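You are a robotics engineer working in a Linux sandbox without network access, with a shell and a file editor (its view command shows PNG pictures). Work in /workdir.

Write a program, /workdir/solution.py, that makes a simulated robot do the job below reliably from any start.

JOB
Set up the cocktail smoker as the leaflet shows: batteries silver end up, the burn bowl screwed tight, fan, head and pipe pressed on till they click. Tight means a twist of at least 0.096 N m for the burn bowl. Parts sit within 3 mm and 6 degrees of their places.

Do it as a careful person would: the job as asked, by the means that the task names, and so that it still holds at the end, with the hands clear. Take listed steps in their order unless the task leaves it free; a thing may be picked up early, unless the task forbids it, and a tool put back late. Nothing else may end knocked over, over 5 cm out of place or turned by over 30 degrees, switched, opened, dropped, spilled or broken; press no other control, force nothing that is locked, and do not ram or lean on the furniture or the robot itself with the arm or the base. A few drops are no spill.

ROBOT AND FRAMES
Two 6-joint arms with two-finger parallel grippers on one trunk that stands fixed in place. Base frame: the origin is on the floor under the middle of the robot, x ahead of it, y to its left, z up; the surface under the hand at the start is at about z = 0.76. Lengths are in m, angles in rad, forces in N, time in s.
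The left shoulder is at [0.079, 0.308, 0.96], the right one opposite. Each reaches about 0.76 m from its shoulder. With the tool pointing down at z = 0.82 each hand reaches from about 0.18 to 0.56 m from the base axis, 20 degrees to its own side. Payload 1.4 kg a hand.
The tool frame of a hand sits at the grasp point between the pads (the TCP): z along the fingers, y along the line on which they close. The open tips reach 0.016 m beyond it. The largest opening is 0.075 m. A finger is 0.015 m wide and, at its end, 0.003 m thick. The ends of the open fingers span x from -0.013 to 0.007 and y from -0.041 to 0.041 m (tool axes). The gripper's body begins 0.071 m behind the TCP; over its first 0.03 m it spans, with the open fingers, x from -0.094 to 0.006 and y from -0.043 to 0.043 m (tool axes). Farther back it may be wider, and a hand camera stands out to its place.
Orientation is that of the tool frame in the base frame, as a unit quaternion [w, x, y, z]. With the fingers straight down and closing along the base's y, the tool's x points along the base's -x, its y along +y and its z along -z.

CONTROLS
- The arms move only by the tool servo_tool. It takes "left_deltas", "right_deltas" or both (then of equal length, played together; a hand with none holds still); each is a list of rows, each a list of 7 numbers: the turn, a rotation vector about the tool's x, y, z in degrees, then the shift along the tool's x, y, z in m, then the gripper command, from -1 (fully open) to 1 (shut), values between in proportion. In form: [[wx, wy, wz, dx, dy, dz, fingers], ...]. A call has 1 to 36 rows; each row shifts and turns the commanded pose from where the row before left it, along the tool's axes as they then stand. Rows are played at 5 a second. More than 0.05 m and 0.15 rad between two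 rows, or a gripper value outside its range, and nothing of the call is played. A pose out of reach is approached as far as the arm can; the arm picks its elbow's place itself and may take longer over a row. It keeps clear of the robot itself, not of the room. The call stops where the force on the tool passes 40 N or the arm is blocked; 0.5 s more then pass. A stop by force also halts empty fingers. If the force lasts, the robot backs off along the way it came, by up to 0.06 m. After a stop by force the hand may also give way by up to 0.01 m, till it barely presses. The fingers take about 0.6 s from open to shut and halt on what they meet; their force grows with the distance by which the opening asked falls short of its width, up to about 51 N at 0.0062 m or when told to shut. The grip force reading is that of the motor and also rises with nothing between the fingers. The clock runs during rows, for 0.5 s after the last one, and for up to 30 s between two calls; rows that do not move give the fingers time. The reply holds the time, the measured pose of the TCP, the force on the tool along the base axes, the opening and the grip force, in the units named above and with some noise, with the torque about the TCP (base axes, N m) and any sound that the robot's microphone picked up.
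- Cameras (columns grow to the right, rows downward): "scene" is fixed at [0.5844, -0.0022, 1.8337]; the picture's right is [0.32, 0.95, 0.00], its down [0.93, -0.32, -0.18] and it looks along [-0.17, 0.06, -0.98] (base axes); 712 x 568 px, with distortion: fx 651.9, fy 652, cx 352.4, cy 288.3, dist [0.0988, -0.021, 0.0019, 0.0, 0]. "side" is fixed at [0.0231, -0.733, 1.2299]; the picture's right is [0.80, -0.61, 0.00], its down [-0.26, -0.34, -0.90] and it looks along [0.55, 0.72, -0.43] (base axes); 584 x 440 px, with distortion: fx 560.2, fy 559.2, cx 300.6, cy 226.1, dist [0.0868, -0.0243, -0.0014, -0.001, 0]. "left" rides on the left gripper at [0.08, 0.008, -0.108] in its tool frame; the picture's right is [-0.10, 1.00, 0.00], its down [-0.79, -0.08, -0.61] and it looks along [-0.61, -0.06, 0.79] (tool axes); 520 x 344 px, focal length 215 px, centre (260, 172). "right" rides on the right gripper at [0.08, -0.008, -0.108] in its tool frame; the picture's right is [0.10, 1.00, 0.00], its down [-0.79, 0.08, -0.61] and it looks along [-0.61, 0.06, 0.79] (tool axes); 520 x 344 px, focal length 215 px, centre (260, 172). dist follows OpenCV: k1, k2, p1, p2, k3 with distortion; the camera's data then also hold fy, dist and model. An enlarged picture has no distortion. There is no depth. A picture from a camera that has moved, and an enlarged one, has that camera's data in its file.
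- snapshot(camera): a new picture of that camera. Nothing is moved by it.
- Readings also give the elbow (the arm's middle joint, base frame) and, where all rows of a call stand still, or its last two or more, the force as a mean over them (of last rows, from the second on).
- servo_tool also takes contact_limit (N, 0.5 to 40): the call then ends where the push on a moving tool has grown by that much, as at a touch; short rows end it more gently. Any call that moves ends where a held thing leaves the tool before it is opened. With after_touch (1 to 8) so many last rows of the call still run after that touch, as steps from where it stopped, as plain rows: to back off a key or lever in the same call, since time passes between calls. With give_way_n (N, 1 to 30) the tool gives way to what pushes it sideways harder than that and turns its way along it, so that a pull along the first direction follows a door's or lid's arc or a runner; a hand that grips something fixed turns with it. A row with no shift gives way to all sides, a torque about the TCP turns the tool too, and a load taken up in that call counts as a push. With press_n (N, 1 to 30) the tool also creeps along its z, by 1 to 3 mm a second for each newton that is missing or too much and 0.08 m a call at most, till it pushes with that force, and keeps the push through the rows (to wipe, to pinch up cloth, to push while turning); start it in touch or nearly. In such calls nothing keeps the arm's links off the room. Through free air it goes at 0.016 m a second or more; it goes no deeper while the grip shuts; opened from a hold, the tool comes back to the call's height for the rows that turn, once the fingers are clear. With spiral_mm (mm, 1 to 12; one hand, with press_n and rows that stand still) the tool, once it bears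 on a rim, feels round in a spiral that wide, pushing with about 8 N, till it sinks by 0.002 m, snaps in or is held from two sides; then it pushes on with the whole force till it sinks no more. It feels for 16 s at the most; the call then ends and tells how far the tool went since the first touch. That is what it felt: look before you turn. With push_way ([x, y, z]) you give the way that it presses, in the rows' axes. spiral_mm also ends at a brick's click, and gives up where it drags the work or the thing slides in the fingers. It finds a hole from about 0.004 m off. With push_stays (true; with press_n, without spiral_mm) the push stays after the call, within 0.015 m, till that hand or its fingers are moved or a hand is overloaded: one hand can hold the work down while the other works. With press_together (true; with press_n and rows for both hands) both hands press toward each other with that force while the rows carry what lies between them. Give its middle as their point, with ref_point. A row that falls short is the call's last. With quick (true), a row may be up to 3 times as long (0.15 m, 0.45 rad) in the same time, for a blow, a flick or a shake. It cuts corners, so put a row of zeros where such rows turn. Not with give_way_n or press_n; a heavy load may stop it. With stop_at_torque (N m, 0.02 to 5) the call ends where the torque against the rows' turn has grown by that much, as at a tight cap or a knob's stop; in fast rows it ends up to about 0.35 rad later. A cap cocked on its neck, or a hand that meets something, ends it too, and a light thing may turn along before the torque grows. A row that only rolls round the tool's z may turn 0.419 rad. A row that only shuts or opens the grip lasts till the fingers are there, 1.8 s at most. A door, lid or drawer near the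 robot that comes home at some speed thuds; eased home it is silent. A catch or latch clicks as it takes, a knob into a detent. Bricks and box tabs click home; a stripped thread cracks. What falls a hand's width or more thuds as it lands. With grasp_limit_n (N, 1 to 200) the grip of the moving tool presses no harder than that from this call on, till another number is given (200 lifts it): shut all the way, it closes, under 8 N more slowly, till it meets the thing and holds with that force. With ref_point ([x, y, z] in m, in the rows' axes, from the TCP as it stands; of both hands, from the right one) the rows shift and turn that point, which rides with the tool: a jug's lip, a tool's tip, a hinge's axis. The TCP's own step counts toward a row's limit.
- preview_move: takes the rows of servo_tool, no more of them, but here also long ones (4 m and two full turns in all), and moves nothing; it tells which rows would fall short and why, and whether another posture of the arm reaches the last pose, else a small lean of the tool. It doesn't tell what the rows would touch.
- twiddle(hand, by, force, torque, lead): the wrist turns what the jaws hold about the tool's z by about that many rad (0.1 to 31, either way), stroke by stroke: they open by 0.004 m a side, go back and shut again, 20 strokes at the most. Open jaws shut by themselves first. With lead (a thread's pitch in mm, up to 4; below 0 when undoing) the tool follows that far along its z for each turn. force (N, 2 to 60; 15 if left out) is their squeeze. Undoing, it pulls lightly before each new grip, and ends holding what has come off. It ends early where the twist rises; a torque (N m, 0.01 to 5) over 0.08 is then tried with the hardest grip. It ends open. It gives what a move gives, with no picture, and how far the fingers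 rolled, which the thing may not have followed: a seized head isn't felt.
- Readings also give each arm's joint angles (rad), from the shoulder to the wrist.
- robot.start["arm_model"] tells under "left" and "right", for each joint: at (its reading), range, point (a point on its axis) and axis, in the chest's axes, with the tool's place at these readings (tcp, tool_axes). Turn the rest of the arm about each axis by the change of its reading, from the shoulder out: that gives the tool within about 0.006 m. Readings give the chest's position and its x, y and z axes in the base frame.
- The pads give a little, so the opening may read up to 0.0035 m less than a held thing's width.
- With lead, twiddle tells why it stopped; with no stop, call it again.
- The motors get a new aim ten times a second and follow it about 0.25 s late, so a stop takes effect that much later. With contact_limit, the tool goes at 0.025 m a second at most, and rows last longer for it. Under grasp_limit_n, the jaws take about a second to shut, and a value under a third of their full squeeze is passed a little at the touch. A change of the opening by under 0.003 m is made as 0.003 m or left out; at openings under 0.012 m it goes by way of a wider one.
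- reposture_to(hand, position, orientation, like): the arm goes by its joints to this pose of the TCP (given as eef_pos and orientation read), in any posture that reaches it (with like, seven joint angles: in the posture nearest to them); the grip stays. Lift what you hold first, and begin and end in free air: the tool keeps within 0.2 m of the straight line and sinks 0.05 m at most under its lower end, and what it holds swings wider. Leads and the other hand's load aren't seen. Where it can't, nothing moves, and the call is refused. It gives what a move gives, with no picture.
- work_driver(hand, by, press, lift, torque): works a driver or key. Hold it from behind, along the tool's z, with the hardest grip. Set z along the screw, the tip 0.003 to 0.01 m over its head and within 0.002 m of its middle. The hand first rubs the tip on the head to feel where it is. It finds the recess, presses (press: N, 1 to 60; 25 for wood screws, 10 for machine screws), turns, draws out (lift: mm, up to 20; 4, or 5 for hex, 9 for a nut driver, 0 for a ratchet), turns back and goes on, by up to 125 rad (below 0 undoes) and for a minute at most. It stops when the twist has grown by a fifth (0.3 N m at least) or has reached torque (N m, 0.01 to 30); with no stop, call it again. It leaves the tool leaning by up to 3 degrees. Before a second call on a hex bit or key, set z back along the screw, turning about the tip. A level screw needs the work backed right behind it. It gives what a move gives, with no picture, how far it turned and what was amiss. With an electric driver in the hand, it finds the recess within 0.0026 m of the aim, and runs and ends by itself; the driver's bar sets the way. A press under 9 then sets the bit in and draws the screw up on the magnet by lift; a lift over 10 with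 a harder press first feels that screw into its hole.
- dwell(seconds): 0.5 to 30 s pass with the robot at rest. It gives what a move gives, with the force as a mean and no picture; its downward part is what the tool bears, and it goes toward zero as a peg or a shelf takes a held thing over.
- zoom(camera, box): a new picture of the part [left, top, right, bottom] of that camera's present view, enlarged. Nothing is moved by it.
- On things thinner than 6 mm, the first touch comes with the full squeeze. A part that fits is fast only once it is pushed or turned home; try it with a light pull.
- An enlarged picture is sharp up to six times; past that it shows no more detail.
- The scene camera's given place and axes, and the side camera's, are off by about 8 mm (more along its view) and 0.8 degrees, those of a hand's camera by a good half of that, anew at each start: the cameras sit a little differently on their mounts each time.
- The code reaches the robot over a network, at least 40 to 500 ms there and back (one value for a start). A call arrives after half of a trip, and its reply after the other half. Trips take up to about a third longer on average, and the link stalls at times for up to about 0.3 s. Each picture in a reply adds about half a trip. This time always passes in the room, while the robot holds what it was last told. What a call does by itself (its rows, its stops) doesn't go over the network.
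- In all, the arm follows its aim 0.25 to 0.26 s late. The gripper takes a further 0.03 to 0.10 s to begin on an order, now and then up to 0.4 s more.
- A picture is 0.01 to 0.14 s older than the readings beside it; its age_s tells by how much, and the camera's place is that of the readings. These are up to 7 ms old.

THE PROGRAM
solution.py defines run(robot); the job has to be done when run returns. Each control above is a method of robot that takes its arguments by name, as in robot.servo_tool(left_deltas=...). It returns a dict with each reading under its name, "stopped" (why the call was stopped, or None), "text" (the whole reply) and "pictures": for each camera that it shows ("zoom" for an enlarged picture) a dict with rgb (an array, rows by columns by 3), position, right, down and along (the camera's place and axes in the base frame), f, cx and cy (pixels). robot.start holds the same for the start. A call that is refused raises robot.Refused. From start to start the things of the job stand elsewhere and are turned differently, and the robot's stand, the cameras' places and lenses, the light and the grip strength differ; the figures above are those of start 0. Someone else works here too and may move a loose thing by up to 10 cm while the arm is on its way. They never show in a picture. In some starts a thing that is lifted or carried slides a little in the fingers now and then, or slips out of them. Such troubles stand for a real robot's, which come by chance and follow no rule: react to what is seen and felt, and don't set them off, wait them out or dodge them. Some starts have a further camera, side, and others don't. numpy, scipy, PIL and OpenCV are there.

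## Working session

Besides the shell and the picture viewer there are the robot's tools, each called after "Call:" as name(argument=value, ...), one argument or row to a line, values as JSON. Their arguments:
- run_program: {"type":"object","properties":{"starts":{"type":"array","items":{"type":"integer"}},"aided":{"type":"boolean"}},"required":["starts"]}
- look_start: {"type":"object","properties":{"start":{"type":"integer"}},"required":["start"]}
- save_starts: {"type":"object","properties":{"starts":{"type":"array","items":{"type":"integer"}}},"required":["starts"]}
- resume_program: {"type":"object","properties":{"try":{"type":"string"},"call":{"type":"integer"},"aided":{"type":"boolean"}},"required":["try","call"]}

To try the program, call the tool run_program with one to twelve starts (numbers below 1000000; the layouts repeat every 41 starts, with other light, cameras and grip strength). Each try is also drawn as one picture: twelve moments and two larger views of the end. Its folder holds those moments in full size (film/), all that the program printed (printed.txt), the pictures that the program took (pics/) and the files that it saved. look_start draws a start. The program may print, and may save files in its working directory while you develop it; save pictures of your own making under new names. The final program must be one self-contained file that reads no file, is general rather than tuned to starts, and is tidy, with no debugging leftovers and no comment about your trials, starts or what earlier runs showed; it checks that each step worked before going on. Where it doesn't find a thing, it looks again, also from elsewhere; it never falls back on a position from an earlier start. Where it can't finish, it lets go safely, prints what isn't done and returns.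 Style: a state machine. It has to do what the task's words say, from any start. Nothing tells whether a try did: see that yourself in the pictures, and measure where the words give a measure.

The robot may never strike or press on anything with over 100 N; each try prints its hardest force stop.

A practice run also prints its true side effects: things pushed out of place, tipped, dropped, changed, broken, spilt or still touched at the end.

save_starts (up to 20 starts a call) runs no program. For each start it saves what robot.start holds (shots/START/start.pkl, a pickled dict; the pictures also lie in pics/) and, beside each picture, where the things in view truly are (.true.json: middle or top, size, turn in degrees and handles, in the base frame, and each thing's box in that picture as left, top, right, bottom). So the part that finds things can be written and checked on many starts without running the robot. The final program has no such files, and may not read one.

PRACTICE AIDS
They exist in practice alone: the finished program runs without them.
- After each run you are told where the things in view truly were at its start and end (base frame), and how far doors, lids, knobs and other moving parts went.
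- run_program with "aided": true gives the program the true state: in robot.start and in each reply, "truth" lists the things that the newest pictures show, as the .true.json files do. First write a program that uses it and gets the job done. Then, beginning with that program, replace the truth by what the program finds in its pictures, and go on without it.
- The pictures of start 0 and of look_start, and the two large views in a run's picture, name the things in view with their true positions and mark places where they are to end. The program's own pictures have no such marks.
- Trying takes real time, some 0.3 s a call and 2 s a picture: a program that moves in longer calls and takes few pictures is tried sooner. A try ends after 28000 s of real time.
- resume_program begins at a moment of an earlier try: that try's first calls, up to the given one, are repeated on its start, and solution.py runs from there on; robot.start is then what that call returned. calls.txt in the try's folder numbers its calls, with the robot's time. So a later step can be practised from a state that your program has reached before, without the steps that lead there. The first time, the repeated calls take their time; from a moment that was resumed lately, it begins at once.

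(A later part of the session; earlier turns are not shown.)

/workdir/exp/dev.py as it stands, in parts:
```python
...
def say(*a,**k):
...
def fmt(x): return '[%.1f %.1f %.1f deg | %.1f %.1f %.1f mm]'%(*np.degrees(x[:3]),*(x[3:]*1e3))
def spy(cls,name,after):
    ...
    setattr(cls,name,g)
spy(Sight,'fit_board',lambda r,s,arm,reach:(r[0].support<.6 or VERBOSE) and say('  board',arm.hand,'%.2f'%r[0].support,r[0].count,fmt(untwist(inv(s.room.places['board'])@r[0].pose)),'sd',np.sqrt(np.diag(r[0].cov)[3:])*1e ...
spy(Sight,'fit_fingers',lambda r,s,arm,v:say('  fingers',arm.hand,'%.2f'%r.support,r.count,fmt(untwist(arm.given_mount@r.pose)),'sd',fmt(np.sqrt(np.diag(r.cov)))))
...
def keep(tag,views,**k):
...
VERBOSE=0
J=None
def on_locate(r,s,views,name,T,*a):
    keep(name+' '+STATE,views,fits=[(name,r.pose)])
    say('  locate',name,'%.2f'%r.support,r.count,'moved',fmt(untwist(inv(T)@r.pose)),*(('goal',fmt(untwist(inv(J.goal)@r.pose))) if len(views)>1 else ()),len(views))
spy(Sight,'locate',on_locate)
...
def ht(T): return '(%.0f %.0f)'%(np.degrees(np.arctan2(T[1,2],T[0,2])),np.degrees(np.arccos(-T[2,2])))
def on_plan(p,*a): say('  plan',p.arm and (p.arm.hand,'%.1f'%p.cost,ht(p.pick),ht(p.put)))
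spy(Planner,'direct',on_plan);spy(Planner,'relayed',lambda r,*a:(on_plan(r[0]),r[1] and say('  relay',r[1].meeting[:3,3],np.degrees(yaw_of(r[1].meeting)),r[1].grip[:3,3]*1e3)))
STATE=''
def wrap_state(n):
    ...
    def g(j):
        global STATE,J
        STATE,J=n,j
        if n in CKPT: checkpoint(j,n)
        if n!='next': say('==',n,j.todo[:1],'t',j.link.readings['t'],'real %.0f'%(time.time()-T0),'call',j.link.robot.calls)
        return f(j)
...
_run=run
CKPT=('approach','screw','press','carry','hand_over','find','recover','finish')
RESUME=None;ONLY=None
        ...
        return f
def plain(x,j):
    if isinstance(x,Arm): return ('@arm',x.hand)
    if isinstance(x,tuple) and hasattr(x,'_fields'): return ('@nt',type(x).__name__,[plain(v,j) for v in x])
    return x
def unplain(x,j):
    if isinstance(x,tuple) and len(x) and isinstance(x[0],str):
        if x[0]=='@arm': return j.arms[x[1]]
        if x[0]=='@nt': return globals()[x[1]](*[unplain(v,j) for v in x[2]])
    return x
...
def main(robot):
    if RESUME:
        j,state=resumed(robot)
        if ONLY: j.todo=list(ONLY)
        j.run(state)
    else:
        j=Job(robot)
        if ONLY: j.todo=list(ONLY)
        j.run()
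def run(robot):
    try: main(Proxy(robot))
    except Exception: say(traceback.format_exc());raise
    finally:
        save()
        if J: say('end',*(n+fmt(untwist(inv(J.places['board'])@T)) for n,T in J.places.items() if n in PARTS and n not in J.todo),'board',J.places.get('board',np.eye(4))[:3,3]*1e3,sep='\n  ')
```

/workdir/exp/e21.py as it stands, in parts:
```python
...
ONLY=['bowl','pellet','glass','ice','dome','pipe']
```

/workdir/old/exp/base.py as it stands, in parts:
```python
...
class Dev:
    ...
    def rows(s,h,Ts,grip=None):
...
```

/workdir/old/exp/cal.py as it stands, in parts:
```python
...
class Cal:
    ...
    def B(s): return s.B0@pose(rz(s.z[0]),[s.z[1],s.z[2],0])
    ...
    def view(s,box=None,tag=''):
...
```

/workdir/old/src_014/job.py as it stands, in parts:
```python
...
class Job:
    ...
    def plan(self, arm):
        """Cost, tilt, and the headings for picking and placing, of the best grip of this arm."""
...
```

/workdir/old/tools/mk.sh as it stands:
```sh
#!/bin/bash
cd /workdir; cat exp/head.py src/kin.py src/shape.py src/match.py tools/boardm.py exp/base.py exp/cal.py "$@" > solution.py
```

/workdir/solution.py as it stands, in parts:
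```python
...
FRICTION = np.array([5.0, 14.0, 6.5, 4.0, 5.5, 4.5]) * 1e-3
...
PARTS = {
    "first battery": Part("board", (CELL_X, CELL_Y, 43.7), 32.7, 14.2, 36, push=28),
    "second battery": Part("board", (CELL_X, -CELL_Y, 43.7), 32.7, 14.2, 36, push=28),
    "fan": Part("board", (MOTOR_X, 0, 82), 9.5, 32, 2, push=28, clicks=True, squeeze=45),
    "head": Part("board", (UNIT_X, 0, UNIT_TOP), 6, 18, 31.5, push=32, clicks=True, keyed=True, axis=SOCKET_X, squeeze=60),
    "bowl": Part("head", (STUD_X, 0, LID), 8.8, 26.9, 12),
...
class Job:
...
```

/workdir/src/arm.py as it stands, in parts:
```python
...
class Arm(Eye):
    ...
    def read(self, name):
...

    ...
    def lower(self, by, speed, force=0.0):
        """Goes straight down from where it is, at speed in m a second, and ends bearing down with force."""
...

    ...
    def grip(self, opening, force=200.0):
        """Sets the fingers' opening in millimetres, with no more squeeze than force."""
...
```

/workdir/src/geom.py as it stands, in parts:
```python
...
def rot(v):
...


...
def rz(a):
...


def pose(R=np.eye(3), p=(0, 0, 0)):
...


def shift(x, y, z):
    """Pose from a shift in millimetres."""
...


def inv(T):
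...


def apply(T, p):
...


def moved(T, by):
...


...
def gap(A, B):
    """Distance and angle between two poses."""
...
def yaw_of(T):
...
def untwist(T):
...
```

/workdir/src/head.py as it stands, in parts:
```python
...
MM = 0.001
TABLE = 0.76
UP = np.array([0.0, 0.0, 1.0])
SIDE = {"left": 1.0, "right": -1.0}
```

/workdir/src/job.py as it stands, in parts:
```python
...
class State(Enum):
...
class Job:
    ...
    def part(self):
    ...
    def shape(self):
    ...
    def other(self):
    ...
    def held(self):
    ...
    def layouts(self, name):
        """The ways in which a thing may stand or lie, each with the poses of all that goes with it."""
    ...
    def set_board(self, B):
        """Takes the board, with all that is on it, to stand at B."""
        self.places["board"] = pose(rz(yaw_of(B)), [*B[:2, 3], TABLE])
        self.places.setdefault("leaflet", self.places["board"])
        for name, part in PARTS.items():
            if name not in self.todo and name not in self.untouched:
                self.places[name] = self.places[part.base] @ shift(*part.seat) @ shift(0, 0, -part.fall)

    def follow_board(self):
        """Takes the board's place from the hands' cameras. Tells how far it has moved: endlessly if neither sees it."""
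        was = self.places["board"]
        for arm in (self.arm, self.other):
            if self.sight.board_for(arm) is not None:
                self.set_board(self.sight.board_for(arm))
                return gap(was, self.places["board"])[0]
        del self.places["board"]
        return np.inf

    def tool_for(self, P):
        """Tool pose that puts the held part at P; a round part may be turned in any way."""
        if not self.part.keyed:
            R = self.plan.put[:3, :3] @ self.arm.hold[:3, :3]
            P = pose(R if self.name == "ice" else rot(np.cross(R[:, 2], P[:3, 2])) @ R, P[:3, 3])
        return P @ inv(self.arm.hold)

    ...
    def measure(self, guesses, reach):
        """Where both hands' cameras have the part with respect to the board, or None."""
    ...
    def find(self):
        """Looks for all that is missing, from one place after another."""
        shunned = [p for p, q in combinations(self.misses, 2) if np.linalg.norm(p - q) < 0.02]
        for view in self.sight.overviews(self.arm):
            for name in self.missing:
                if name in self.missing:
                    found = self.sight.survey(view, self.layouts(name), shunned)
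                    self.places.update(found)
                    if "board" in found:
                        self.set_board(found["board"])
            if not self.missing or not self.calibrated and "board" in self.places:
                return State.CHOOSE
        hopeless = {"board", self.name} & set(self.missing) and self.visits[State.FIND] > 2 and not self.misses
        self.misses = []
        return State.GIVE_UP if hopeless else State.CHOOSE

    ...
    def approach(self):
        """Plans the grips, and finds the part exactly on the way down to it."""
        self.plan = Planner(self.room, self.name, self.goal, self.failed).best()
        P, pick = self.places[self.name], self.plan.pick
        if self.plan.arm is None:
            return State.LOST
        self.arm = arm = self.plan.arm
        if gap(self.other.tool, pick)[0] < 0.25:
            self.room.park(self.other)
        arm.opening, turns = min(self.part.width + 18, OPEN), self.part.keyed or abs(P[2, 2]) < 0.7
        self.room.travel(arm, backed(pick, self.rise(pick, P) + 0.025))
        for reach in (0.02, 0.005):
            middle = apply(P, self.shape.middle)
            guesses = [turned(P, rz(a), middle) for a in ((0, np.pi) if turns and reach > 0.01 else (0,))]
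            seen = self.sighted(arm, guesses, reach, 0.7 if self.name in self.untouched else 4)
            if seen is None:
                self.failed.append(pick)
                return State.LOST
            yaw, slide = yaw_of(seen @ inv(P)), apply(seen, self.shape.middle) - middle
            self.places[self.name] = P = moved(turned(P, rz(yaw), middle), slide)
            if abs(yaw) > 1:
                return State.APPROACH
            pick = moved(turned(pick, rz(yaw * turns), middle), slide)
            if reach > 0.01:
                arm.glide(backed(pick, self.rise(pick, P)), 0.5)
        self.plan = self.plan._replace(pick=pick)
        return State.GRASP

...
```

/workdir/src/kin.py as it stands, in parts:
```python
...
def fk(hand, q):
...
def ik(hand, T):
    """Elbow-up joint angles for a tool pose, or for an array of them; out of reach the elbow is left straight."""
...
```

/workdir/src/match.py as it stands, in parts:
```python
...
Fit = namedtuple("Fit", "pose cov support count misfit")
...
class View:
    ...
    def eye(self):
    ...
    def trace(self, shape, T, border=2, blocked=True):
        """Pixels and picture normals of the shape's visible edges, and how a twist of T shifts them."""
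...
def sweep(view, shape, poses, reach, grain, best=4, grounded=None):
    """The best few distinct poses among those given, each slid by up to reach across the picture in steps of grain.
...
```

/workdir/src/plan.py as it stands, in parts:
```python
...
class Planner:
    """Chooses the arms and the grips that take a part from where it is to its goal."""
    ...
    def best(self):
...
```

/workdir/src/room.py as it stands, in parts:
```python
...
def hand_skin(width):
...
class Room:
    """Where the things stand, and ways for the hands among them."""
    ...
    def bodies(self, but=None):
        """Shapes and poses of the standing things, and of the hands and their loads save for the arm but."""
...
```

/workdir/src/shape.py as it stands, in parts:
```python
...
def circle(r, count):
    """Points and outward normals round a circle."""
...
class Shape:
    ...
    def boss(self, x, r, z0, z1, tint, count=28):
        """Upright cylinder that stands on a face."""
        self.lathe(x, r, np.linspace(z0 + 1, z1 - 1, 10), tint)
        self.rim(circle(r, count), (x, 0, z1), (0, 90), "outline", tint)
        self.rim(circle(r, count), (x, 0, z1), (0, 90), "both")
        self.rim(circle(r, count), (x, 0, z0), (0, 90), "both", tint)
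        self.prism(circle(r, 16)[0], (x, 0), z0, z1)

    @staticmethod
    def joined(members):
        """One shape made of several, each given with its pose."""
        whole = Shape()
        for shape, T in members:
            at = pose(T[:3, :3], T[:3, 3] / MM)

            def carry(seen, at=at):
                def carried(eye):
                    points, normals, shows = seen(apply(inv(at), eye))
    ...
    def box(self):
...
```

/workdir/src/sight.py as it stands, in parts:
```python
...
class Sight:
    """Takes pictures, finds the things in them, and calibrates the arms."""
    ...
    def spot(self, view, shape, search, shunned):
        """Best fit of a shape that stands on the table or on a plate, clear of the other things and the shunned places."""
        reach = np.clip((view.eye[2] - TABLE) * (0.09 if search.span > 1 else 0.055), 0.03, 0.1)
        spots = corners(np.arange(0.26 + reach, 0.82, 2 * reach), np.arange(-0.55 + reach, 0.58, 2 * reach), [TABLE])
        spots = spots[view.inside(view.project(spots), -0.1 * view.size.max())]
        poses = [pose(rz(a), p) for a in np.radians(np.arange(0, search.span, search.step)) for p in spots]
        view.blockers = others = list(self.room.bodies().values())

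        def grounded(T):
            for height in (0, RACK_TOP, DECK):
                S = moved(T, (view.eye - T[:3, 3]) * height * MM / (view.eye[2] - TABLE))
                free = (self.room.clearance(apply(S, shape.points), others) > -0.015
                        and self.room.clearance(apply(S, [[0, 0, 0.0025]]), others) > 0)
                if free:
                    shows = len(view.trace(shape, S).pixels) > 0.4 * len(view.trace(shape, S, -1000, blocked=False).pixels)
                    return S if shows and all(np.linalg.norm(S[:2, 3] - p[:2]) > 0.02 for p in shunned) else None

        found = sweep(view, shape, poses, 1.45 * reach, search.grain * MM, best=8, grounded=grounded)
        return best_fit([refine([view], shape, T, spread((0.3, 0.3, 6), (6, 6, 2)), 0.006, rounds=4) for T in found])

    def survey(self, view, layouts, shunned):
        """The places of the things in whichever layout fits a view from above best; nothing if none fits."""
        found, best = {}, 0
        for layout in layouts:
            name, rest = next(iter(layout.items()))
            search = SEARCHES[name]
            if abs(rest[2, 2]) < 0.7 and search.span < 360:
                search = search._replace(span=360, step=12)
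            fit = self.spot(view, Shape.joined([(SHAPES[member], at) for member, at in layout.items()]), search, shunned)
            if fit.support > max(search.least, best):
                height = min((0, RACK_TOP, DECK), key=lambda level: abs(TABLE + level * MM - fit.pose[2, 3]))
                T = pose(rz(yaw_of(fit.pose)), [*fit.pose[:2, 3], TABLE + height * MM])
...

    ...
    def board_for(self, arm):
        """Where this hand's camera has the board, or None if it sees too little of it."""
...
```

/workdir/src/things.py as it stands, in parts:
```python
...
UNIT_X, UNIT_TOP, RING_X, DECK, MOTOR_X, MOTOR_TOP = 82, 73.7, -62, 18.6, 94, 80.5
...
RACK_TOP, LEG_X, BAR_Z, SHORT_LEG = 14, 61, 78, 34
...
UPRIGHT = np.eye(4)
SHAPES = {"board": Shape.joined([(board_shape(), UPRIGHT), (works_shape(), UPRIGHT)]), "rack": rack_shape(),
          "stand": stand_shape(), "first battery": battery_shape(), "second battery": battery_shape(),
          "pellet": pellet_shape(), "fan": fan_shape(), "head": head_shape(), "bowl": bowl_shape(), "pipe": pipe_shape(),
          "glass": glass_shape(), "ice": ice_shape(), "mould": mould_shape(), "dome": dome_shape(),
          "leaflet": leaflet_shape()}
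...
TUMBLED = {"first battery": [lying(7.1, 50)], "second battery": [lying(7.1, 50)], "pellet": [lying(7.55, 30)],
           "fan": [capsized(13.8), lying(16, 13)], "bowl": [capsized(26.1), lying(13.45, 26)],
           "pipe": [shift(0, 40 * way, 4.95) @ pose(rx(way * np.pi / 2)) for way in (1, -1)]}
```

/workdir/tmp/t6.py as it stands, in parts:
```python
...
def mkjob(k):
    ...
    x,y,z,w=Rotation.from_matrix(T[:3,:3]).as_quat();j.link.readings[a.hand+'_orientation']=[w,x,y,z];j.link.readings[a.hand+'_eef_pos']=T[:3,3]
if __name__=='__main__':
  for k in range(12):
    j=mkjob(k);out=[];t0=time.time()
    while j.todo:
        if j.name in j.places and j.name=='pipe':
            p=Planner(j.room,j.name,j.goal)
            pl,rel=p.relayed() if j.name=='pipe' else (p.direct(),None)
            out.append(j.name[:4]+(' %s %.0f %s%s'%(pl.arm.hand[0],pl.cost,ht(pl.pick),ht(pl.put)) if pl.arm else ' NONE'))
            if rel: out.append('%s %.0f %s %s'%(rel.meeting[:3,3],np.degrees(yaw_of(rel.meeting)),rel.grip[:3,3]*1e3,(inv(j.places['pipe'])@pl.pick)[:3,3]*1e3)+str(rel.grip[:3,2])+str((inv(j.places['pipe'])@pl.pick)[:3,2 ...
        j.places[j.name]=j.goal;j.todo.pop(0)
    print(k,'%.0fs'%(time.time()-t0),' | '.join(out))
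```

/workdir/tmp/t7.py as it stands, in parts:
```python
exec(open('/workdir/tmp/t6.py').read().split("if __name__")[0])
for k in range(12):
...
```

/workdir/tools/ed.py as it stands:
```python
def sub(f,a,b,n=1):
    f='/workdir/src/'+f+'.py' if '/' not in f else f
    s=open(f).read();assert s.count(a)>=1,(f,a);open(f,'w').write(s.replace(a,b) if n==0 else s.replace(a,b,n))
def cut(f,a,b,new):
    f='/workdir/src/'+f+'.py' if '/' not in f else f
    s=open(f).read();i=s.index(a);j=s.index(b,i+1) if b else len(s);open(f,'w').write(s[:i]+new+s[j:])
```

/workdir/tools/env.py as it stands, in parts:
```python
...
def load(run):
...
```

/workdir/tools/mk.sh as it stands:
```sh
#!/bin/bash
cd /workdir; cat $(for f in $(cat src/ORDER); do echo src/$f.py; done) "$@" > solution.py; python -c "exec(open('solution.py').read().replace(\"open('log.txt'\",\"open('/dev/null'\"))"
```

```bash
                break
        self.room.travel(self.arm, self.tool_for(self.goal @ shift(0, 0, self.part.sink + self.part.over)))
        self.sight.boards.clear()
        return State.ALIGN

    def align(self):
        """Measures the held part against the board, and corrects until it hangs just over its entry."""
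        arm = self.arm
        if self.follow_board() > 0.02:
            return State.CHOOSE
        entry = self.goal @ shift(0, 0, self.part.sink + 7)
        for turn in range(5):
            P = self.measure([self.held], 0.005) if turn else None
            P = self.measure(self.pivoted(0, -8, 8), 0.01) if P is None else P
            if P is None:
                return State.CARRY if self.visits[State.CARRY] % 2 else State.PUT_DOWN
            arm.hold = inv(arm.tool) @ P
            T = self.tool_for(entry)
            if arm.slack(ik(arm.hand, T)) < 0.05:
                return State.PUT_DOWN
            if turn and np.linalg.norm((P - entry)[:2, 3]) < (0.6 + 0.2 * turn) * MM and gap(arm.tool, T)[1] < 0.025:
                break
            if gap(arm.tool, T)[0] > 0.005:
                arm.glide(T, 0.3)
            if not arm.settle(T, arm.hold[:3, 3], 0.8 * MM):
                arm.glide(moved(T, 0.012 * UP), 0.3)
        return State.INSERT

    def insert(self):
        """Lowers the part until it bears lightly, and lifts it again if it has met the entry's edge."""
        arm, part = self.arm, self.part
        arm.heard = ""
        arm.lower((self.height - max(part.sink - 6.5, 0)) * MM, 0.012, 0 if part.fall else 2)
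        self.sight.boards.clear()
        if self.name == "bowl":
            return State.THREAD
        if self.height > max(part.sink - 2.5, 3):
            off = self.offset()
            if off[2] > part.sink - 2 and np.hypot(*off[:2]) > 0.4 * self.visits[State.INSERT]:
                arm.glide(moved(arm.tool, 0.012 * UP), 0.2)
                return State.ALIGN
        if part.sink > 6.5:
            arm.glide(self.tool_for(self.goal), 0.12)
        return State.PRESS if part.push else State.RELEASE

    def press(self):
        self.bear_down(self.tool_for(self.goal), PAD, self.part.push)
        return State.RELEASE

    def thread(self):
        """Turns the bowl, bearing down lightly, so that its thread catches."""
        arm, gauge = self.arm, self.room.gauge(self.arm, self.part.width + 10)

        def free(angle):
            q = self.round_bowl(angle, angle)[0]
            return arm.slack(q) > 0.12 and gauge(fk(arm.hand, q)) > 0.003

        self.arc = [[0.2 * way, *takewhile(free, way * np.arange(0.3, 0.95, 0.1))][-1] for way in (1, -1)]
        arm.follow([arm.joints, *self.round_bowl(-0.1, self.arc[1], 5)], 0.6, force=2)
        if self.offset()[2] > 6.5:
            arm.follow(self.round_bowl(self.arc[1], 0, 8), 0.8)
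            arm.glide(moved(arm.tool, 0.012 * UP), 0.2)
            return State.ALIGN
        self.places[self.name] = self.goal
        arm.unload()
        return State.SCREW

    def screw(self):
        """One long stroke, with a grip so light that it slips before the thread can strip."""
        if not self.regrip(self.arc[0], 18):
            return State.RECENTRE
        return State.SCREW if self.arm.follow(self.round_bowl(*self.arc), 1.1, stop_at_torque=0.1) else State.TIGHTEN

    def tighten(self):
        """One short, firmer stroke. The bowl is tight once three in a row have met the twist."""
        angle = min(self.arc[0], 0.3)
        if not self.regrip(angle, 26):
            return State.RECENTRE
        self.arm.follow(self.round_bowl(angle, angle - 0.5), 0.8, stop_at_torque=TWIST)
        self.twists = self.twists + 1 if "torque" in (self.link.readings["stopped"] or "") else 0
        return (State.SCREW, State.TIGHTEN, State.TIGHTEN, State.RELEASE)[self.twists]

    def recentre(self):
        """Lifts the open fingers off the bowl and sets them round it anew."""
        arm, self.twists = self.arm, 0
        arm.grip(self.part.width + 18)
        arm.glide(moved(arm.tool, 0.025 * UP), 0.3)
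        arm.glide(moved(self.tool_for(self.goal), 0.03 * UP), 0.6)
        if self.follow_board() > 0.1:
            return State.GIVE_UP
        arm.glide(self.tool_for(self.goal), 0.3)
        return State.SCREW

    def release(self):
        self.let_go(self.goal, 4 if self.part.fall else 8)
        return State.CHECK

    def check(self):
        """Measures the part in its place. If it stands proud it is pressed again; if it is askew it is set anew."""
        part = self.part
        self.arm.grip(OPEN)
        self.sight.boards.clear()
        seat = self.goal @ shift(0, 0, -part.fall)
        P = self.measure([seat], 0.008)
        if P is None and not self.clicked:
            askew = [seat @ shift(0, 0, part.sink) @ pose(rot(0.3 * axis)) for axis in (0 * UP, *circle(1, 6)[0])]
            P = self.measure(askew, 0.02)
            if P is None:
                return State.LOST
        if not self.clicked:
            x, y, z = (inv(seat) @ P)[:3, 3] / MM
            lean = 0 if part.fall else np.degrees(np.arccos(min(P[2, 2], 1)))
            if np.hypot(x, y) > part.play or lean > 6 or z > max(part.sink - 1, part.play):
                self.places[self.name] = P
                return State.APPROACH
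            if part.crown and (z > 2 or part.clicks and self.visits[State.POKE] < 4):
                return State.POKE
            if z > part.play:
                return State.RECENTRE if self.name == "bowl" else State.APPROACH
        self.places[self.todo.pop(0)] = seat
        self.visits, self.failed, self.misses, self.clicked = Counter(), [], [], False
        return State.CHOOSE

    def poke(self):
        """Presses the part home with the tips of the shut fingers."""
        arm, part = self.arm, self.part
        if self.follow_board() > 0.1:
            return State.GIVE_UP
        self.places[self.name] = self.goal
        crown = apply(self.goal, np.array(part.crown) * MM)
        tilts = np.radians(np.arange(10, 56, 5))
        tools = np.array([pose(tool_axes(bearing(arm.hand, crown), tilt), crown) @ pose(p=-TIP) for tilt in tilts])
        T = tools[(strain(arm, tools, 0.02) + 5 * tilts).argmin()]
        arm.opening, arm.heard = 0.0, ""
        self.room.travel(arm, moved(T, 0.03 * UP), 0.01)
        arm.glide(moved(T, 0.01 * UP), 0.3)
        arm.settle(moved(T, 0.01 * UP), TIP, MM)
        arm.lower(0.008, 0.012, 2)
        self.bear_down(T, TIP, HARDEST if part.push > 10 else 10)
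        arm.glide(moved(arm.tool, 0.03 * UP), 0.3)
        return State.CHECK

    def lost(self):
        """The part isn't where it was thought to be, or has left the fingers."""
        arm, layout = self.arm, self.layouts(self.name)[0]
        if arm.load:
            arm.unload()
            arm.glide(moved(arm.tool, 0.03 * UP), 0.5)
        if self.name in self.places:
            self.misses.append(apply(self.places[self.name], self.shape.middle))
        if len(self.misses) > 1:
            self.untouched.discard(self.name)
        for name in layout if self.name in self.untouched else [self.name]:
            self.places.pop(name, None)
        return State.FIND

    def back_off(self):
        """An arm was stopped on its way, so the things on the table are looked for anew."""
        for arm in self.arms.values():
            arm.glide(moved(arm.tool, 0.03 * UP + 0.03 * unit(shoulder(arm.hand) - arm.tool[:3, 3])), 0.4)
        for name in self.untouched & set(self.todo):
            for member in self.layouts(name)[0]:
                self.places.pop(member, None)
        return State.FIND

    def put_down(self):
        """Sets the held part on a free spot of the table, from where it can be gripped afresh."""
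        arm, bodies = self.arm, self.room.bodies(self.arm).values()
        self.room.park(self.other)
        rests = [UPRIGHT] * (self.name != "pipe") + TUMBLED.get(self.name, [])
        spots = corners(np.arange(0.36, 0.53, 0.04), np.arange(-0.4, 0.41, 0.04), [TABLE])
        reach = circle(np.linalg.norm(self.shape.box[1, :2]), 12)[0]
        rooms = [self.room.clearance(np.vstack([reach, reach / 2]) + spot + 0.008 * UP, bodies)
                 - 0.05 * np.linalg.norm(spot - arm.tool[:3, 3]) for spot in spots]
        places = np.array([pose(rz(yaw), spots[k]) @ rest for k in np.argsort(rooms)[-5:] for yaw in HEADINGS for rest in rests])
        costs = strain(arm, places @ inv(arm.hold), 0.03, self.room.gauge(arm, self.part.width + 10)) - 5 * places[:, 2, 2]
        P = places[costs.argmin()]
        self.room.travel(arm, moved(P @ inv(arm.hold), 0.02 * UP))
        arm.lower(self.held[2, 3] - P[2, 3], 0.02, 2)
        self.let_go(P, 10)
        return State.CHOOSE

    def give_up(self):
        if self.arm.load:
            with suppress(Slipped, Blocked, self.link.robot.Refused):
                self.put_down()
        return State.FINISH

    def finish(self):
        for arm in (self.arm, self.other):
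            with suppress(Slipped, Blocked, self.link.robot.Refused):
                if not arm.load and arm.opening == 0:
                    arm.grip(arm.width + 10)
                    arm.glide(backed(arm.tool, 0.03), 0.3)
                self.room.park(arm)
        print("Not done: " + ", ".join(self.todo) if self.todo else "The smoker is set up.")
        return State.DONE


def run(robot):
    Job(robot).run()
EOF
python - <<'EOF'
exec(open('/workdir/tools/ed.py').read())
sub('head','import permutations','import combinations, permutations')
sub('arm','PAD = np.array([-2, 0, 8]) * MM','PAD, TIP = np.array([[-2, 0, 8], [5.5, 0, 16]]) * MM')
sub('arm','''        self.bare = self.sag
        if T[2, 3]''','''        if T[2, 3]''')
sub('job','''self.arm, self.plan, self.arc, self.calibrated = self.arms["right"], Plan(), (0, 0), False''','''self.arm, self.plan, self.arc, self.twists, self.calibrated = self.arms["right"], Plan(), (0, 0), 0, False''')
sub('job',', shunned, self.todo)',', shunned)')
sub('room','raise Blocked(arm)','raise Blocked')
EOF
```

```text
      5 heard: snap'
      1 heard: snap', 'stops so far: 2, the hardest at 46 N', 'stopped in row 10 (right hand): the force on the tool passed its limit at 44 N (the readings are from after the stop); the commanded pose is now the measured one'
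      1 heard: thud'
```

```bash
cd /workdir; cat > tmp/ed1.py <<'EOF'
exec(open('/workdir/tools/ed.py').read())
sub('room','''    @staticmethod
    def clearance''','''    def ground(self, point):
        """Height of what lies under a point: one of the wooden plates, or the table."""
        for name, top in (("board", DECK), ("rack", RACK_TOP), ("stand", RACK_TOP)):
            if name in self.places and (np.abs(apply(inv(self.places[name]), point)[:2]) < SHAPES[name].box[1, :2]).all():
                return TABLE + top * MM
        return TABLE

    @staticmethod
    def clearance''')
cut('sight','''            for height in (0, RACK_TOP, DECK):''','        found = sweep(view, shape, poses, 1.45','''            T = moved(T, (view.eye - T[:3, 3]) * (self.room.ground(T[:3, 3]) - TABLE) / (view.eye[2] - TABLE))
            free = (all(np.linalg.norm(T[:2, 3] - place[:2]) > 0.02 for place in shunned)
                    and self.room.clearance(apply(T, shape.points), others) > -0.015
                    and self.room.clearance(apply(T, [shape.middle]), others) > 0)
            shows = free and len(view.trace(shape, T).pixels) > 0.4 * len(view.trace(shape, T, -1000, blocked=False).pixels)
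            return T if shows else None

''')
cut('sight','''                height = min((0, RACK_TOP''','''                found, best =''','''                T = pose(rz(yaw_of(fit.pose)), [*fit.pose[:2, 3], self.room.ground(fit.pose[:3, 3])])
''')
cut('job','    def follow_board','    def tool_for','''    def follow_board(self):
        """Takes the board's place from the working hand's camera, else from the other. Tells whether either sees it."""
        for arm in (self.arm, self.other):
            if self.sight.board_for(arm) is not None:
                self.set_board(self.sight.board_for(arm))
                return True
        return False

''')
sub('job','''        arm = self.arm
        if self.follow_board() > 0.02:
            return State.CHOOSE
''','''        arm, was = self.arm, self.places["board"]
        if not self.follow_board():
            del self.places["board"]
            return State.FIND
        if gap(was, self.places["board"])[0] > 0.02:
            return State.CARRY
''')
sub('job','''        if self.follow_board() > 0.1:
            return State.GIVE_UP
''','''        self.follow_board()
''',0)
sub('job',' and name not in self.untouched:\n                self.places[name] = self.places[part.base]',':\n                self.places[name] = self.places[part.base]')
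sub('job',' and self.visits[State.FIND] > 2 and not self.misses',' and not self.misses')
sub('job','if self.plan.arm is None:','if self.plan.cost == np.inf:')
cut('job','''        if P is None and not self.clicked:''','''        self.places[self.todo.pop(0)] = seat''','''        if P is None:
            askew = [seat @ shift(0, 0, part.sink) @ pose(rot(0.3 * axis)) for axis in (0 * UP, *circle(1, 6)[0])]
            P = seat if self.clicked else self.measure(askew, 0.02)
        if P is None:
            return State.LOST
        x, y, z = (inv(seat) @ P)[:3, 3] / MM
        askew = np.hypot(x, y) > part.play or P[2, 2] < np.cos(0.09) and self.name != "ice"
        if self.name == "bowl":
            if z > part.play:
                return State.RECENTRE
        elif not self.clicked and (askew or z > (part.sink + 0.5 if part.crown else part.play)):
            self.places[self.name] = P
            return State.APPROACH
        elif part.crown and (z > part.play or part.clicks and not self.clicked and self.visits[State.POKE] < 3):
            return State.POKE
''')
D='/workdir/exp/dev.py'
sub(D,"(r[0].support<.6 or VERBOSE) and say('  board',arm.hand,'%.2f'%r[0].support,r[0].count,fmt(untwist(inv(s.room.places['board'])@r[0].pose)),'sd',np.sqrt(np.diag(r[0].cov)[3:])*1e3))","(r.support<.6 or VERBOSE or reach>.1) and say('  board',arm.hand,reach,'%.2f'%r.support,r.count,fmt(untwist(inv(s.room.places['board'])@r.pose)),'sd',np.sqrt(np.diag(r.cov)[3:])*1e3))")
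sub(D,"def on_locate(r,s,views,name,T,*a):\n","def on_locate(r,s,views,name,T,*a):\n    T=T[0]\n")
sub(D,"if len(views)>1 else ()","if STATE not in('approach','hand_over') else ()")
cut(D,"def on_plan(","STATE=''","""def on_plan(p,*a): say('  plan',p.arm and (p.arm.hand,'%.1f'%p.cost,ht(p.pick),ht(p.put)),p.taker and ('relay',p.grip[:3,3]*1e3,ht(p.meeting@p.grip)))
spy(Planner,'best',on_plan)
spy(Sight,'spot',lambda r,s,view,shape,search,sh:say('  spot',search,'%.2f'%r.support,r.count,r.pose[:3,3]*1e3,'%.0f'%np.degrees(yaw_of(r.pose))))
spy(Sight,'overview',lambda r,s,eye,n:(setattr(r,'blockers',list(s.room.bodies().values())),keep('overview '+eye.name,[r],fits=[],places=dict(s.room.places))))
spy(Job,'set_board',lambda r,j,B:say('  set board',B[:3,3]*1e3,'%.1f'%np.degrees(yaw_of(B))))
def only(j):
    if ONLY:
        keepers=[n for n in PARTS if n in ONLY or n not in j.untouched]
        for n in list(PARTS):
            if n not in keepers: del PARTS[n]
        j.todo=[n for n in ONLY]
spy(Job,'calibrate',lambda r,j:only(j))
""")
sub(D,"if ONLY: j.todo=list(ONLY)\n        j.run(state)","only(j)\n        for n in list(PARTS):\n            if n not in j.todo and n in j.untouched: del PARTS[n]\n        j.visits[state]-=1;j.run(state)")
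sub(D,"        if ONLY: j.todo=list(ONLY)\n","")
sub(D,"if n!='next'","if n!='choose'")
sub(D,"CKPT=('approach','screw','press','carry','hand_over','find','recover','finish')","CKPT=('approach','press','carry','hand_over','find','poke','lost','finish','check','put_down')")
sub(D,"def plain(x,j):\n","def plain(x,j):\n    if isinstance(x,Counter): return ('@cnt',{k.name:v for k,v in x.items()})\n")
sub(D,"        if x[0]=='@arm'","        if x[0]=='@cnt': return Counter({State[k]:v for k,v in x[1].items()})\n        if x[0]=='@arm'")
sub(D,"if J: say('end'","if J and 'board' in J.places: say('end'")
EOF
python tmp/ed1.py; tools/mk.sh exp/dev.py
python - <<'EOF'
s=open('/workdir/tmp/t6.py').read()
s=s[:s.index("if __name__")]+'''if __name__=='__main__':
  for k in range(12):
    j=mkjob(k);out=[];t0=time.time()
    while j.todo:
        if j.name in j.places and (len(sys.argv)<2 or j.name in sys.argv[1:]):
            pl=Planner(j.room,j.name,j.goal,[]).best()
            out.append(j.name[:4]+(' %s %.0f %s%s'%(pl.arm.hand[0],pl.cost,ht(pl.pick),ht(pl.put)) if pl.arm else ' NONE'))
            if pl.taker: out.append('\\n    relay give %s take %s %s %s'%(ht(pl.meeting@inv(j.places['pipe'])@pl.pick),ht(pl.meeting@pl.grip),pl.grip[:3,3]*1e3,(inv(j.places['pipe'])@pl.pick)[:3,3]*1e3)+str(pl.meeting[:3,2]))
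        j.places[j.name]=j.goal;j.todo.pop(0)
    print(k,'%.0fs'%(time.time()-t0),' | '.join(out))
'''
open('/workdir/tmp/t6.py','w').write(s)
EOF
timeout 550 python tmp/t6.py
```

```text
0 20s firs r 5 (20 30)(36 30) | seco r 5 (0 25)(16 25) | fan r 4 (2 25)(56 25) | head r 4 (14 30)(16 30) | bowl r 2 (-15 25)(26 25) | pell r 4 (0 25)(26 25) | glas l 3 (-3 25)(-24 25) | ice l 3 (-3 25)(-24 25) | dome l 4 (5 40)(-24 40) | pipe r 18 (-18 70)(-4 40) | 
    relay give (109 45) take (-50 67) [27.   -3.21 81.83] [ 3.    4.7  79.71][-0.43  0.25  0.87]
1 17s firs r 5 (11 30)(37 30) | seco r 5 (-9 25)(17 25) | fan r 4 (31 25)(17 25) | head r 4 (-2 30)(27 30) | bowl r 3 (2 25)(27 25) | pell r 4 (-9 30)(27 30) | glas l 3 (-29 25)(-23 25) | ice l 4 (-12 30)(-23 30) | dome l 4 (-0 45)(-23 45) | pipe r 13 (-9 40)(-26 42) | 
    relay give (104 48) take (-32 40) [25.81 -2.61 81.1 ] [-27.     3.21  81.83][-0.35 -0.35  0.87]
2 23s firs r 5 (16 35)(45 35) | seco r 6 (16 35)(35 35) | fan r 4 (33 30)(25 30) | head r 5 (59 35)(35 35) | bowl r 3 (11 35)(35 35) | pell r 5 (16 35)(35 35) | glas l 1 (0 10)(-15 10) | ice l 1 (29 10)(-15 10) | dome l 2 (10 20)(-15 20) | pipe r 16 (15 61)(5 30) | 
    relay give (-4 62) take (-109 64) [27.   -2.5  82.33] [-34.19   3.51  80.03][-0.22  0.84  0.5 ]
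3 19s firs r 4 (10 25)(35 25) | seco r 5 (10 25)(15 25) | fan r 3 (19 20)(55 20) | head r 4 (17 25)(15 25) | bowl r 2 (-18 20)(25 20) | pell r 4 (10 25)(25 25) | glas l 3 (-18 25)(-25 25) | ice l 3 (2 25)(-25 25) | dome l 4 (2 40)(-25 40) | pipe r 16 (-6 61)(-5 50) | 
    relay give (103 61) take (-60 50) [27.   -3.83 81.21] [ 4.19  3.51 80.03][0. 0. 1.]
4 21s firs r 5 (23 35)(41 35) | seco r 5 (23 30)(21 30) | fan r 4 (41 30)(61 30) | head r 5 (23 35)(21 35) | bowl r 3 (2 30)(31 30) | pell r 4 (3 30)(31 30) | glas l 2 (2 15)(-19 15) | ice l 2 (22 15)(-19 15) | dome l 2 (24 25)(-19 25) | pipe r 12 (34 25)(1 40) | 
    relay give (89 60) take (12 49) [27.   -3.21 81.83] [-28.4    1.92  83.27][-0.43 -0.75  0.5 ]
5 20s firs r 4 (11 20)(34 20) | seco r 5 (-9 25)(14 25) | fan r 3 (-5 15)(14 15) | head r 4 (13 25)(24 25) | bowl r 2 (-23 20)(24 20) | pell r 3 (-9 20)(24 20) | glas l 2 (-22 20)(-26 20) | ice l 3 (10 20)(-26 20) | dome l 3 (-2 30)(-26 30) | pipe r 17 (-14 42)(-6 50) | 
    relay give (-9 54) take (-114 71) [27.   -3.83 81.21] [-34.19   2.61  81.1 ][-0.43  0.75  0.5 ]
6 19s firs r 5 (6 30)(38 30) | seco r 5 (6 25)(18 25) | fan r 4 (10 25)(58 25) | head r 5 (22 30)(18 30) | bowl r 2 (-11 25)(28 25) | pell r 4 (-14 30)(28 30) | glas l 2 (-34 20)(-22 20) | ice l 3 (-6 20)(-22 20) | dome l 3 (-3 30)(-22 30) | pipe r 9 (-12 42)(-2 40) | 
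    relay give (73 32) take (-35 67) [27.   -3.21 81.83] [-25.81   2.61  81.1 ][-0.48  0.13  0.87]
7 23s firs r 6 (29 40)(46 40) | seco r 6 (9 35)(36 35) | fan l 4 (-53 25)(-14 25) | head r 5 (23 40)(26 40) | bowl r 4 (33 35)(36 35) | pell r 5 (9 35)(36 35) | glas l 1 (12 10)(-14 10) | ice l 2 (18 10)(-14 10) | dome l 2 (-4 20)(-14 20) | pipe r 9 (3 61)(6 30) | 
    relay give (92 33) take (-60 60) [27.   -2.5  82.33] [-25.81   3.51  80.03][-0.25  0.43  0.87]
8 20s firs r 5 (9 35)(44 35) | seco r 5 (9 30)(24 30) | fan r 4 (8 30)(24 30) | head r 5 (15 35)(24 35) | bowl r 3 (0 30)(34 30) | pell r 5 (9 35)(34 35) | glas l 1 (5 10)(-16 10) | ice l 2 (3 15)(-16 15) | dome l 4 (8 40)(-16 40) | pipe r 12 (37 57)(4 30) | 
    relay give (-5 53) take (-110 49) [27.   -2.5  82.33] [-35.66   0.91  79.08][-0.22  0.84  0.5 ]
9 18s firs r 5 (0 35)(41 35) | seco r 5 (0 30)(21 30) | fan r 4 (30 30)(61 30) | head r 5 (16 35)(41 35) | bowl r 3 (6 30)(31 30) | pell r 4 (0 30)(31 30) | glas l 2 (-13 15)(-19 15) | ice l 2 (0 20)(-19 20) | dome l 3 (7 35)(-19 35) | pipe r 9 (-11 42)(1 40) | 
    relay give (73 32) take (-35 67) [27.   -3.21 81.83] [-25.81   2.61  81.1 ][-0.48  0.13  0.87]
10 20s firs r 6 (16 35)(35 35) | seco r 6 (16 35)(35 35) | fan l 4 (-49 30)(-55 30) | head r 5 (-5 35)(35 35) | bowl r 3 (4 35)(35 35) | pell r 5 (-4 35)(35 35) | glas l 1 (1 10)(-15 10) | ice l 1 (5 10)(-15 10) | dome l 3 (8 30)(-15 30) | pipe r 9 (1 40)(5 30) | 
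    relay give (94 35) take (-19 51) [27.   -2.5  82.33] [-27.     3.21  81.83][-0.48 -0.13  0.87]
11 21s firs r 4 (5 25)(36 25) | seco r 5 (5 25)(16 25) | fan r 3 (39 20)(56 20) | head r 4 (23 25)(16 25) | bowl r 2 (-10 20)(26 20) | pell r 4 (5 25)(26 25) | glas l 2 (-15 20)(-24 20) | ice l 3 (-10 25)(-24 25) | dome l 3 (1 35)(-24 35) | pipe r 9 (-13 20)(-4 40) | 
    relay give (58 26) take (-25 60) [27.   -3.21 81.83] [-27.     1.71  82.7 ][-0.48 -0.13  0.87]
```

```bash
cd /workdir; cat > tools/mock.py <<'EOF'
# kinematic mock for exercising the state logic: python tools/mock.py START [drop:name noclick ...]
import sys
ARGS=sys.argv[2:];K=int(sys.argv[1]);__name__='x'
exec(open('/workdir/tmp/t6.py').read())
TRUE=dict(mkjob(K).places);rng=np.random.default_rng(K)
class Mock:
    class Refused(Exception): pass
    def __init__(s):
        s.start=pickle.load(open(f'/workdir/shots/{K}/start.pkl','rb'));s.r={k:v for k,v in s.start.items() if k!='pictures'};s.held={};s.turn=0;s.drops=[a[5:] for a in ARGS if a.startswith('drop:')];s.pics=0
    def T(s,h):
        w,x,y,z=s.r[h+'_orientation'];return pose(Rotation.from_quat([x,y,z,w]).as_matrix(),s.r[h+'_eef_pos'])
    def servo_tool(s,left_deltas=None,right_deltas=None,**o):
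        h='left' if left_deltas else 'right';rows=left_deltas or right_deltas;arm=J.arms[h]
        T=arm.command
        for r in rows:
            assert np.linalg.norm(r[3:6])<=.05 and np.linalg.norm(np.radians(r[:3]))<=.15
            T=T@pose(rot(np.radians(r[:3])),r[3:6])
        if hasattr(s,'cont'): T=s.cont@inv(arm.command)@T;del s.cont
        if len(rows)==36: s.cont=T
        s.r=dict(s.r,stopped=None,text='');s.r['t']+=.2*len(rows)+.8
        if STATE in('press','poke') and len(rows)==6:
            if 'noclick' not in ARGS or STATE=='poke': s.r['text']='heard: snap' if J.part.clicks else ''
            return s.r
        T=fk(h,ik(h,T)-arm.way*FRICTION-arm.sag)
        x,y,z,w=Rotation.from_matrix(T[:3,:3]).as_quat();s.r[h+'_orientation']=[w,x,y,z];s.r[h+'_eef_pos']=T[:3,3]
        ask=(1-rows[-1][6])/2*75
        if h in s.held:
            n,G=s.held[h];TRUE[n]=T@G
            if ask>0:
                del s.held[h]
                if n=='ice' and STATE=='release': TRUE[n]=TRUE[n]@shift(0,0,-38)
            elif STATE=='carry' and n.split()[0] in s.drops:
                s.drops.remove(n.split()[0]);del s.held[h];rests=TUMBLED.get(n,[UPRIGHT])
                while 1:
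                    P=pose(rz(rng.uniform(0,7)),[rng.uniform(.38,.58),rng.uniform(.15,.4)*SIDE[h],TABLE])@rests[rng.integers(len(rests))]
                    if J.room.clearance(apply(P,SHAPES[n].points),[(SHAPES[m],B) for m,B in J.places.items()])>.005: break
                TRUE[n]=P;s.r['stopped']='the held thing left the tool';print('   dropped',P[:3,3],P[:3,2])
        elif ask==0 and J.todo and STATE!='poke' and STATE in('grasp','hand_over','screw','tighten'): s.held[h]=J.name,inv(T)@TRUE[J.name]
        s.r[h+'_grip_width']=(PARTS[s.held[h][0]].width-1 if h in s.held else ask)*MM
        if 'stop_at_torque' in o:
            s.turn+=1
            if s.turn>8: s.r['stopped']='the torque grew'
        return s.r
def ov(s,eye,n): R.pics+=n*n
Sight.overview=ov
Sight.look=lambda s,*a:setattr(R,'pics',R.pics+1)
Sight.survey=lambda s,view,layouts,sh:{n:TRUE[n] for n in layouts[0]}
Sight.calibrate=lambda s,arm:True
Sight.board_for=lambda s,arm:TRUE['board']
Sight.views_of=lambda s,*a:setattr(R,'pics',R.pics+6)
Sight.locate=lambda s,views,name,g,reach,slack:Fit(TRUE[name],None,float(gap(TRUE[name],g[0])[0]<reach+.02 and not('blind:'+name.split()[0] in ARGS and STATE=='align')),0,0)
STATE=''
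def wrap_state(n):
    f=getattr(Job,n)
    def g(j):
        global STATE
        STATE=n;r=f(j)
        if n=='approach': p=j.plan;print('\n%s t=%.0f'%(j.name,R.r['t']),p.arm and (p.arm.hand,'%.1f'%p.cost,ht(p.pick),ht(p.put)),p.taker and (ht(p.meeting@inv(j.places[j.name])@p.pick),ht(p.meeting@p.grip)),end=': ')
        if n!='choose': print(n,end=' ',flush=True)
        return r
    setattr(Job,n,g)
for st in State:
    if hasattr(Job,st.name.lower()): wrap_state(st.name.lower())
_route=Room.route
def route(s,arm,goal,margin):
    path=_route(s,arm,goal,margin);pts=hand_skin(round(min(arm.width,arm.opening) if not arm.load else arm.width))
    if arm.load: pts=np.vstack([pts,apply(arm.hold,SHAPES[arm.load].points)])
    b=list(s.bodies(arm).values());c=[s.clearance(apply(fk(arm.hand,q),pts),b) for q in path]
    if min(c)<.008: print('[tight %s %.0f at %d/%d]'%(arm.hand,min(c)*1e3,np.argmin(c),len(c)),end=' ')
    return path
Room.route=route
R=Mock();J=Job(R);t0=time.time();J.run();print(R.r['t'],R.pics,'cpu',time.time()-t0)
EOF
(timeout 500 python tools/mock.py 3 > tmp/m1.txt 2>&1 &) ; timeout 500 python tools/mock.py 0 drop:first drop:second drop:fan drop:bowl drop:pellet drop:pipe drop:ice noclick > tmp/m2.txt 2>&1; cat tmp/m1.txt tmp/m2.txt; timeout 200 python tools/mock.py 5 blind:first | tail -20
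```

```text
find calibrate 
first battery t=14 ('right', '4.3', '(10 25)', '(35 25)') None: approach grasp carry align insert press release check 
second battery t=68 ('right', '4.8', '(10 25)', '(15 25)') None: approach grasp [tight right 6 at 24/25] carry align insert press release check 
fan t=119 ('right', '3.4', '(19 20)', '(55 20)') None: approach grasp carry align insert press release check 
head t=158 ('right', '4.1', '(17 25)', '(15 25)') None: approach grasp carry align insert press release check 
bowl t=195 ('right', '2.0', '(-18 20)', '(25 20)') None: approach grasp carry align insert thread screw screw screw screw screw screw screw screw screw tighten tighten tighten release check 
pellet t=362 ('right', '3.8', '(10 25)', '(25 25)') None: approach grasp carry align insert press release check 
glass t=399 ('left', '2.7', '(-18 25)', '(-25 25)') None: approach grasp carry align insert release check 
glass t=436 ('left', '2.7', '(-25 23)', '(-25 25)') None: approach grasp carry align insert release check 
glass t=472 ('left', '2.7', '(-25 23)', '(-25 25)') None: approach grasp carry align insert release check 
glass t=508 ('left', '2.7', '(-25 23)', '(-25 25)') None: approach grasp carry align insert release check 
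glass t=544 ('left', '2.7', '(-25 23)', '(-25 25)') None: approach grasp carry align insert release check 
glass t=580 ('left', '2.7', '(-25 23)', '(-25 25)') None: approach grasp carry align insert release check 
glass t=616 ('left', '2.7', '(-25 23)', '(-25 25)') None: approach grasp carry align insert release check 
glass t=653 ('left', '2.7', '(-25 23)', '(-25 25)') None: approach grasp carry align insert release check 
glass t=689 ('left', '2.7', '(-25 23)', '(-25 25)') None: approach grasp carry align insert release check 
glass t=725 ('left', '2.7', '(-25 23)', '(-25 25)') None: approach grasp carry align insert release check 
glass t=761 ('left', '2.7', '(-25 23)', '(-25 25)') None: approach grasp carry align insert release check 
glass t=797 ('left', '2.7', '(-25 23)', '(-25 25)') None: approach grasp carry align insert release check give_up Not done: glass, ice, dome, pipe
finish 834.9999999999985 375 cpu 46.392749309539795
find calibrate 
first battery t=12 ('right', '4.7', '(20 30)', '(36 30)') None: approach grasp    dropped [ 0.52 -0.38  0.77] [0.99 0.12 0.  ]
lost find 
first battery t=48 ('right', '12.8', '(7 20)', '(-44 40)') ('(75 50)', '(-61 67)'): approach grasp hand_over carry align insert press release check 
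second battery t=130 ('left', '32.6', '(-60 65)', '(-34 65)') None: approach grasp [tight left 6 at 23/27]    dropped [0.54 0.31 0.77] [-0.45 -0.89  0.  ]
lost find 
second battery t=164 ('left', '10.6', '(63 20)', '(16 25)') ('(-109 45)', '(45 53)'): approach grasp hand_over [tight right 6 at 68/69] carry align insert press release check 
fan t=245 ('right', '3.7', '(2 25)', '(56 25)') None: approach grasp    dropped [ 0.46 -0.18  0.78] [ 0.11 -0.99  0.  ]
lost find 
fan t=281 ('right', '16.7', '(-95 0)', '(-24 45)') ('(105 30)', '(-26 69)'): approach grasp hand_over carry align insert press release check poke check 
head t=390 ('left', '29.8', '(-36 55)', '(-34 55)') None: approach grasp carry align insert press release check poke check 
bowl t=457 ('right', '31.4', '(-15 25)', '(26 25)') None: approach grasp    dropped [ 0.45 -0.26  0.77] [-0.86 -0.51  0.  ]
lost find 
bowl t=492 ('right', '16.9', '(-149 10)', '(-44 45)') ('(120 40)', '(-11 69)'): approach grasp hand_over carry align insert thread screw recentre screw screw screw screw screw screw screw screw screw tighten tighten tighten release check 
pellet t=691 ('right', '31.3', '(0 25)', '(26 25)') None: approach grasp    dropped [ 0.55 -0.24  0.77] [ 1.   -0.06  0.  ]
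lost find 
pellet t=728 ('right', '14.3', '(-3 20)', '(-44 45)') ('(60 50)', '(-71 69)'): approach grasp hand_over carry align insert press release check 
glass t=792 ('left', '2.7', '(-3 25)', '(-24 25)') None: approach grasp carry align insert release check 
glass t=828 ('left', '2.7', '(-24 23)', '(-24 25)') None: approach grasp carry align insert release check 
glass t=865 ('left', '2.7', '(-24 23)', '(-24 25)') None: approach grasp carry align insert release check 
glass t=901 ('left', '2.7', '(-24 23)', '(-24 25)') None: approach grasp carry align insert release check 
glass t=938 ('left', '2.7', '(-24 23)', '(-24 25)') None: approach grasp carry align insert release check 
glass t=974 ('left', '2.7', '(-24 23)', '(-24 25)') None: approach grasp carry align insert release check 
glass t=1011 ('left', '2.7', '(-24 23)', '(-24 25)') None: approach grasp carry align insert release check 
glass t=1047 ('left', '2.7', '(-24 23)', '(-24 25)') None: approach grasp carry align insert release check 
glass t=1083 ('left', '2.7', '(-24 23)', '(-24 25)') None: approach grasp carry align insert release check 
glass t=1120 ('left', '2.7', '(-24 23)', '(-24 25)') None: approach grasp carry align insert release check 
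glass t=1156 ('left', '2.7', '(-24 23)', '(-24 25)') None: approach grasp carry align insert release check 
glass t=1192 ('left', '2.7', '(-24 23)', '(-24 25)') None: approach grasp carry align insert release check give_up Not done: glass, ice, dome, pipe
finish 1230.1999999999964 452 cpu 64.5495080947876
find calibrate 
first battery t=13 ('right', '4.3', '(11 20)', '(34 20)') None: approach grasp carry align carry align put_down 
first battery t=53 ('right', '4.3', '(40 20)', '(34 20)') None: approach grasp carry align carry align put_down 
first battery t=93 ('right', '4.3', '(40 20)', '(34 20)') None: approach grasp carry align carry align put_down 
first battery t=133 ('right', '4.3', '(40 20)', '(34 20)') None: approach grasp carry align carry align put_down 
first battery t=173 ('right', '4.3', '(40 20)', '(34 20)') None: approach grasp carry align carry align put_down 
first battery t=213 ('right', '4.3', '(40 20)', '(34 20)') None: approach grasp carry align carry align put_down 
first battery t=253 ('right', '4.3', '(40 20)', '(34 20)') None: approach grasp put_down give_up Not done: first battery, second battery, fan, head, bowl, pellet, glass, ice, dome, pipe
finish 275.0 95 cpu 33.18466925621033
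```

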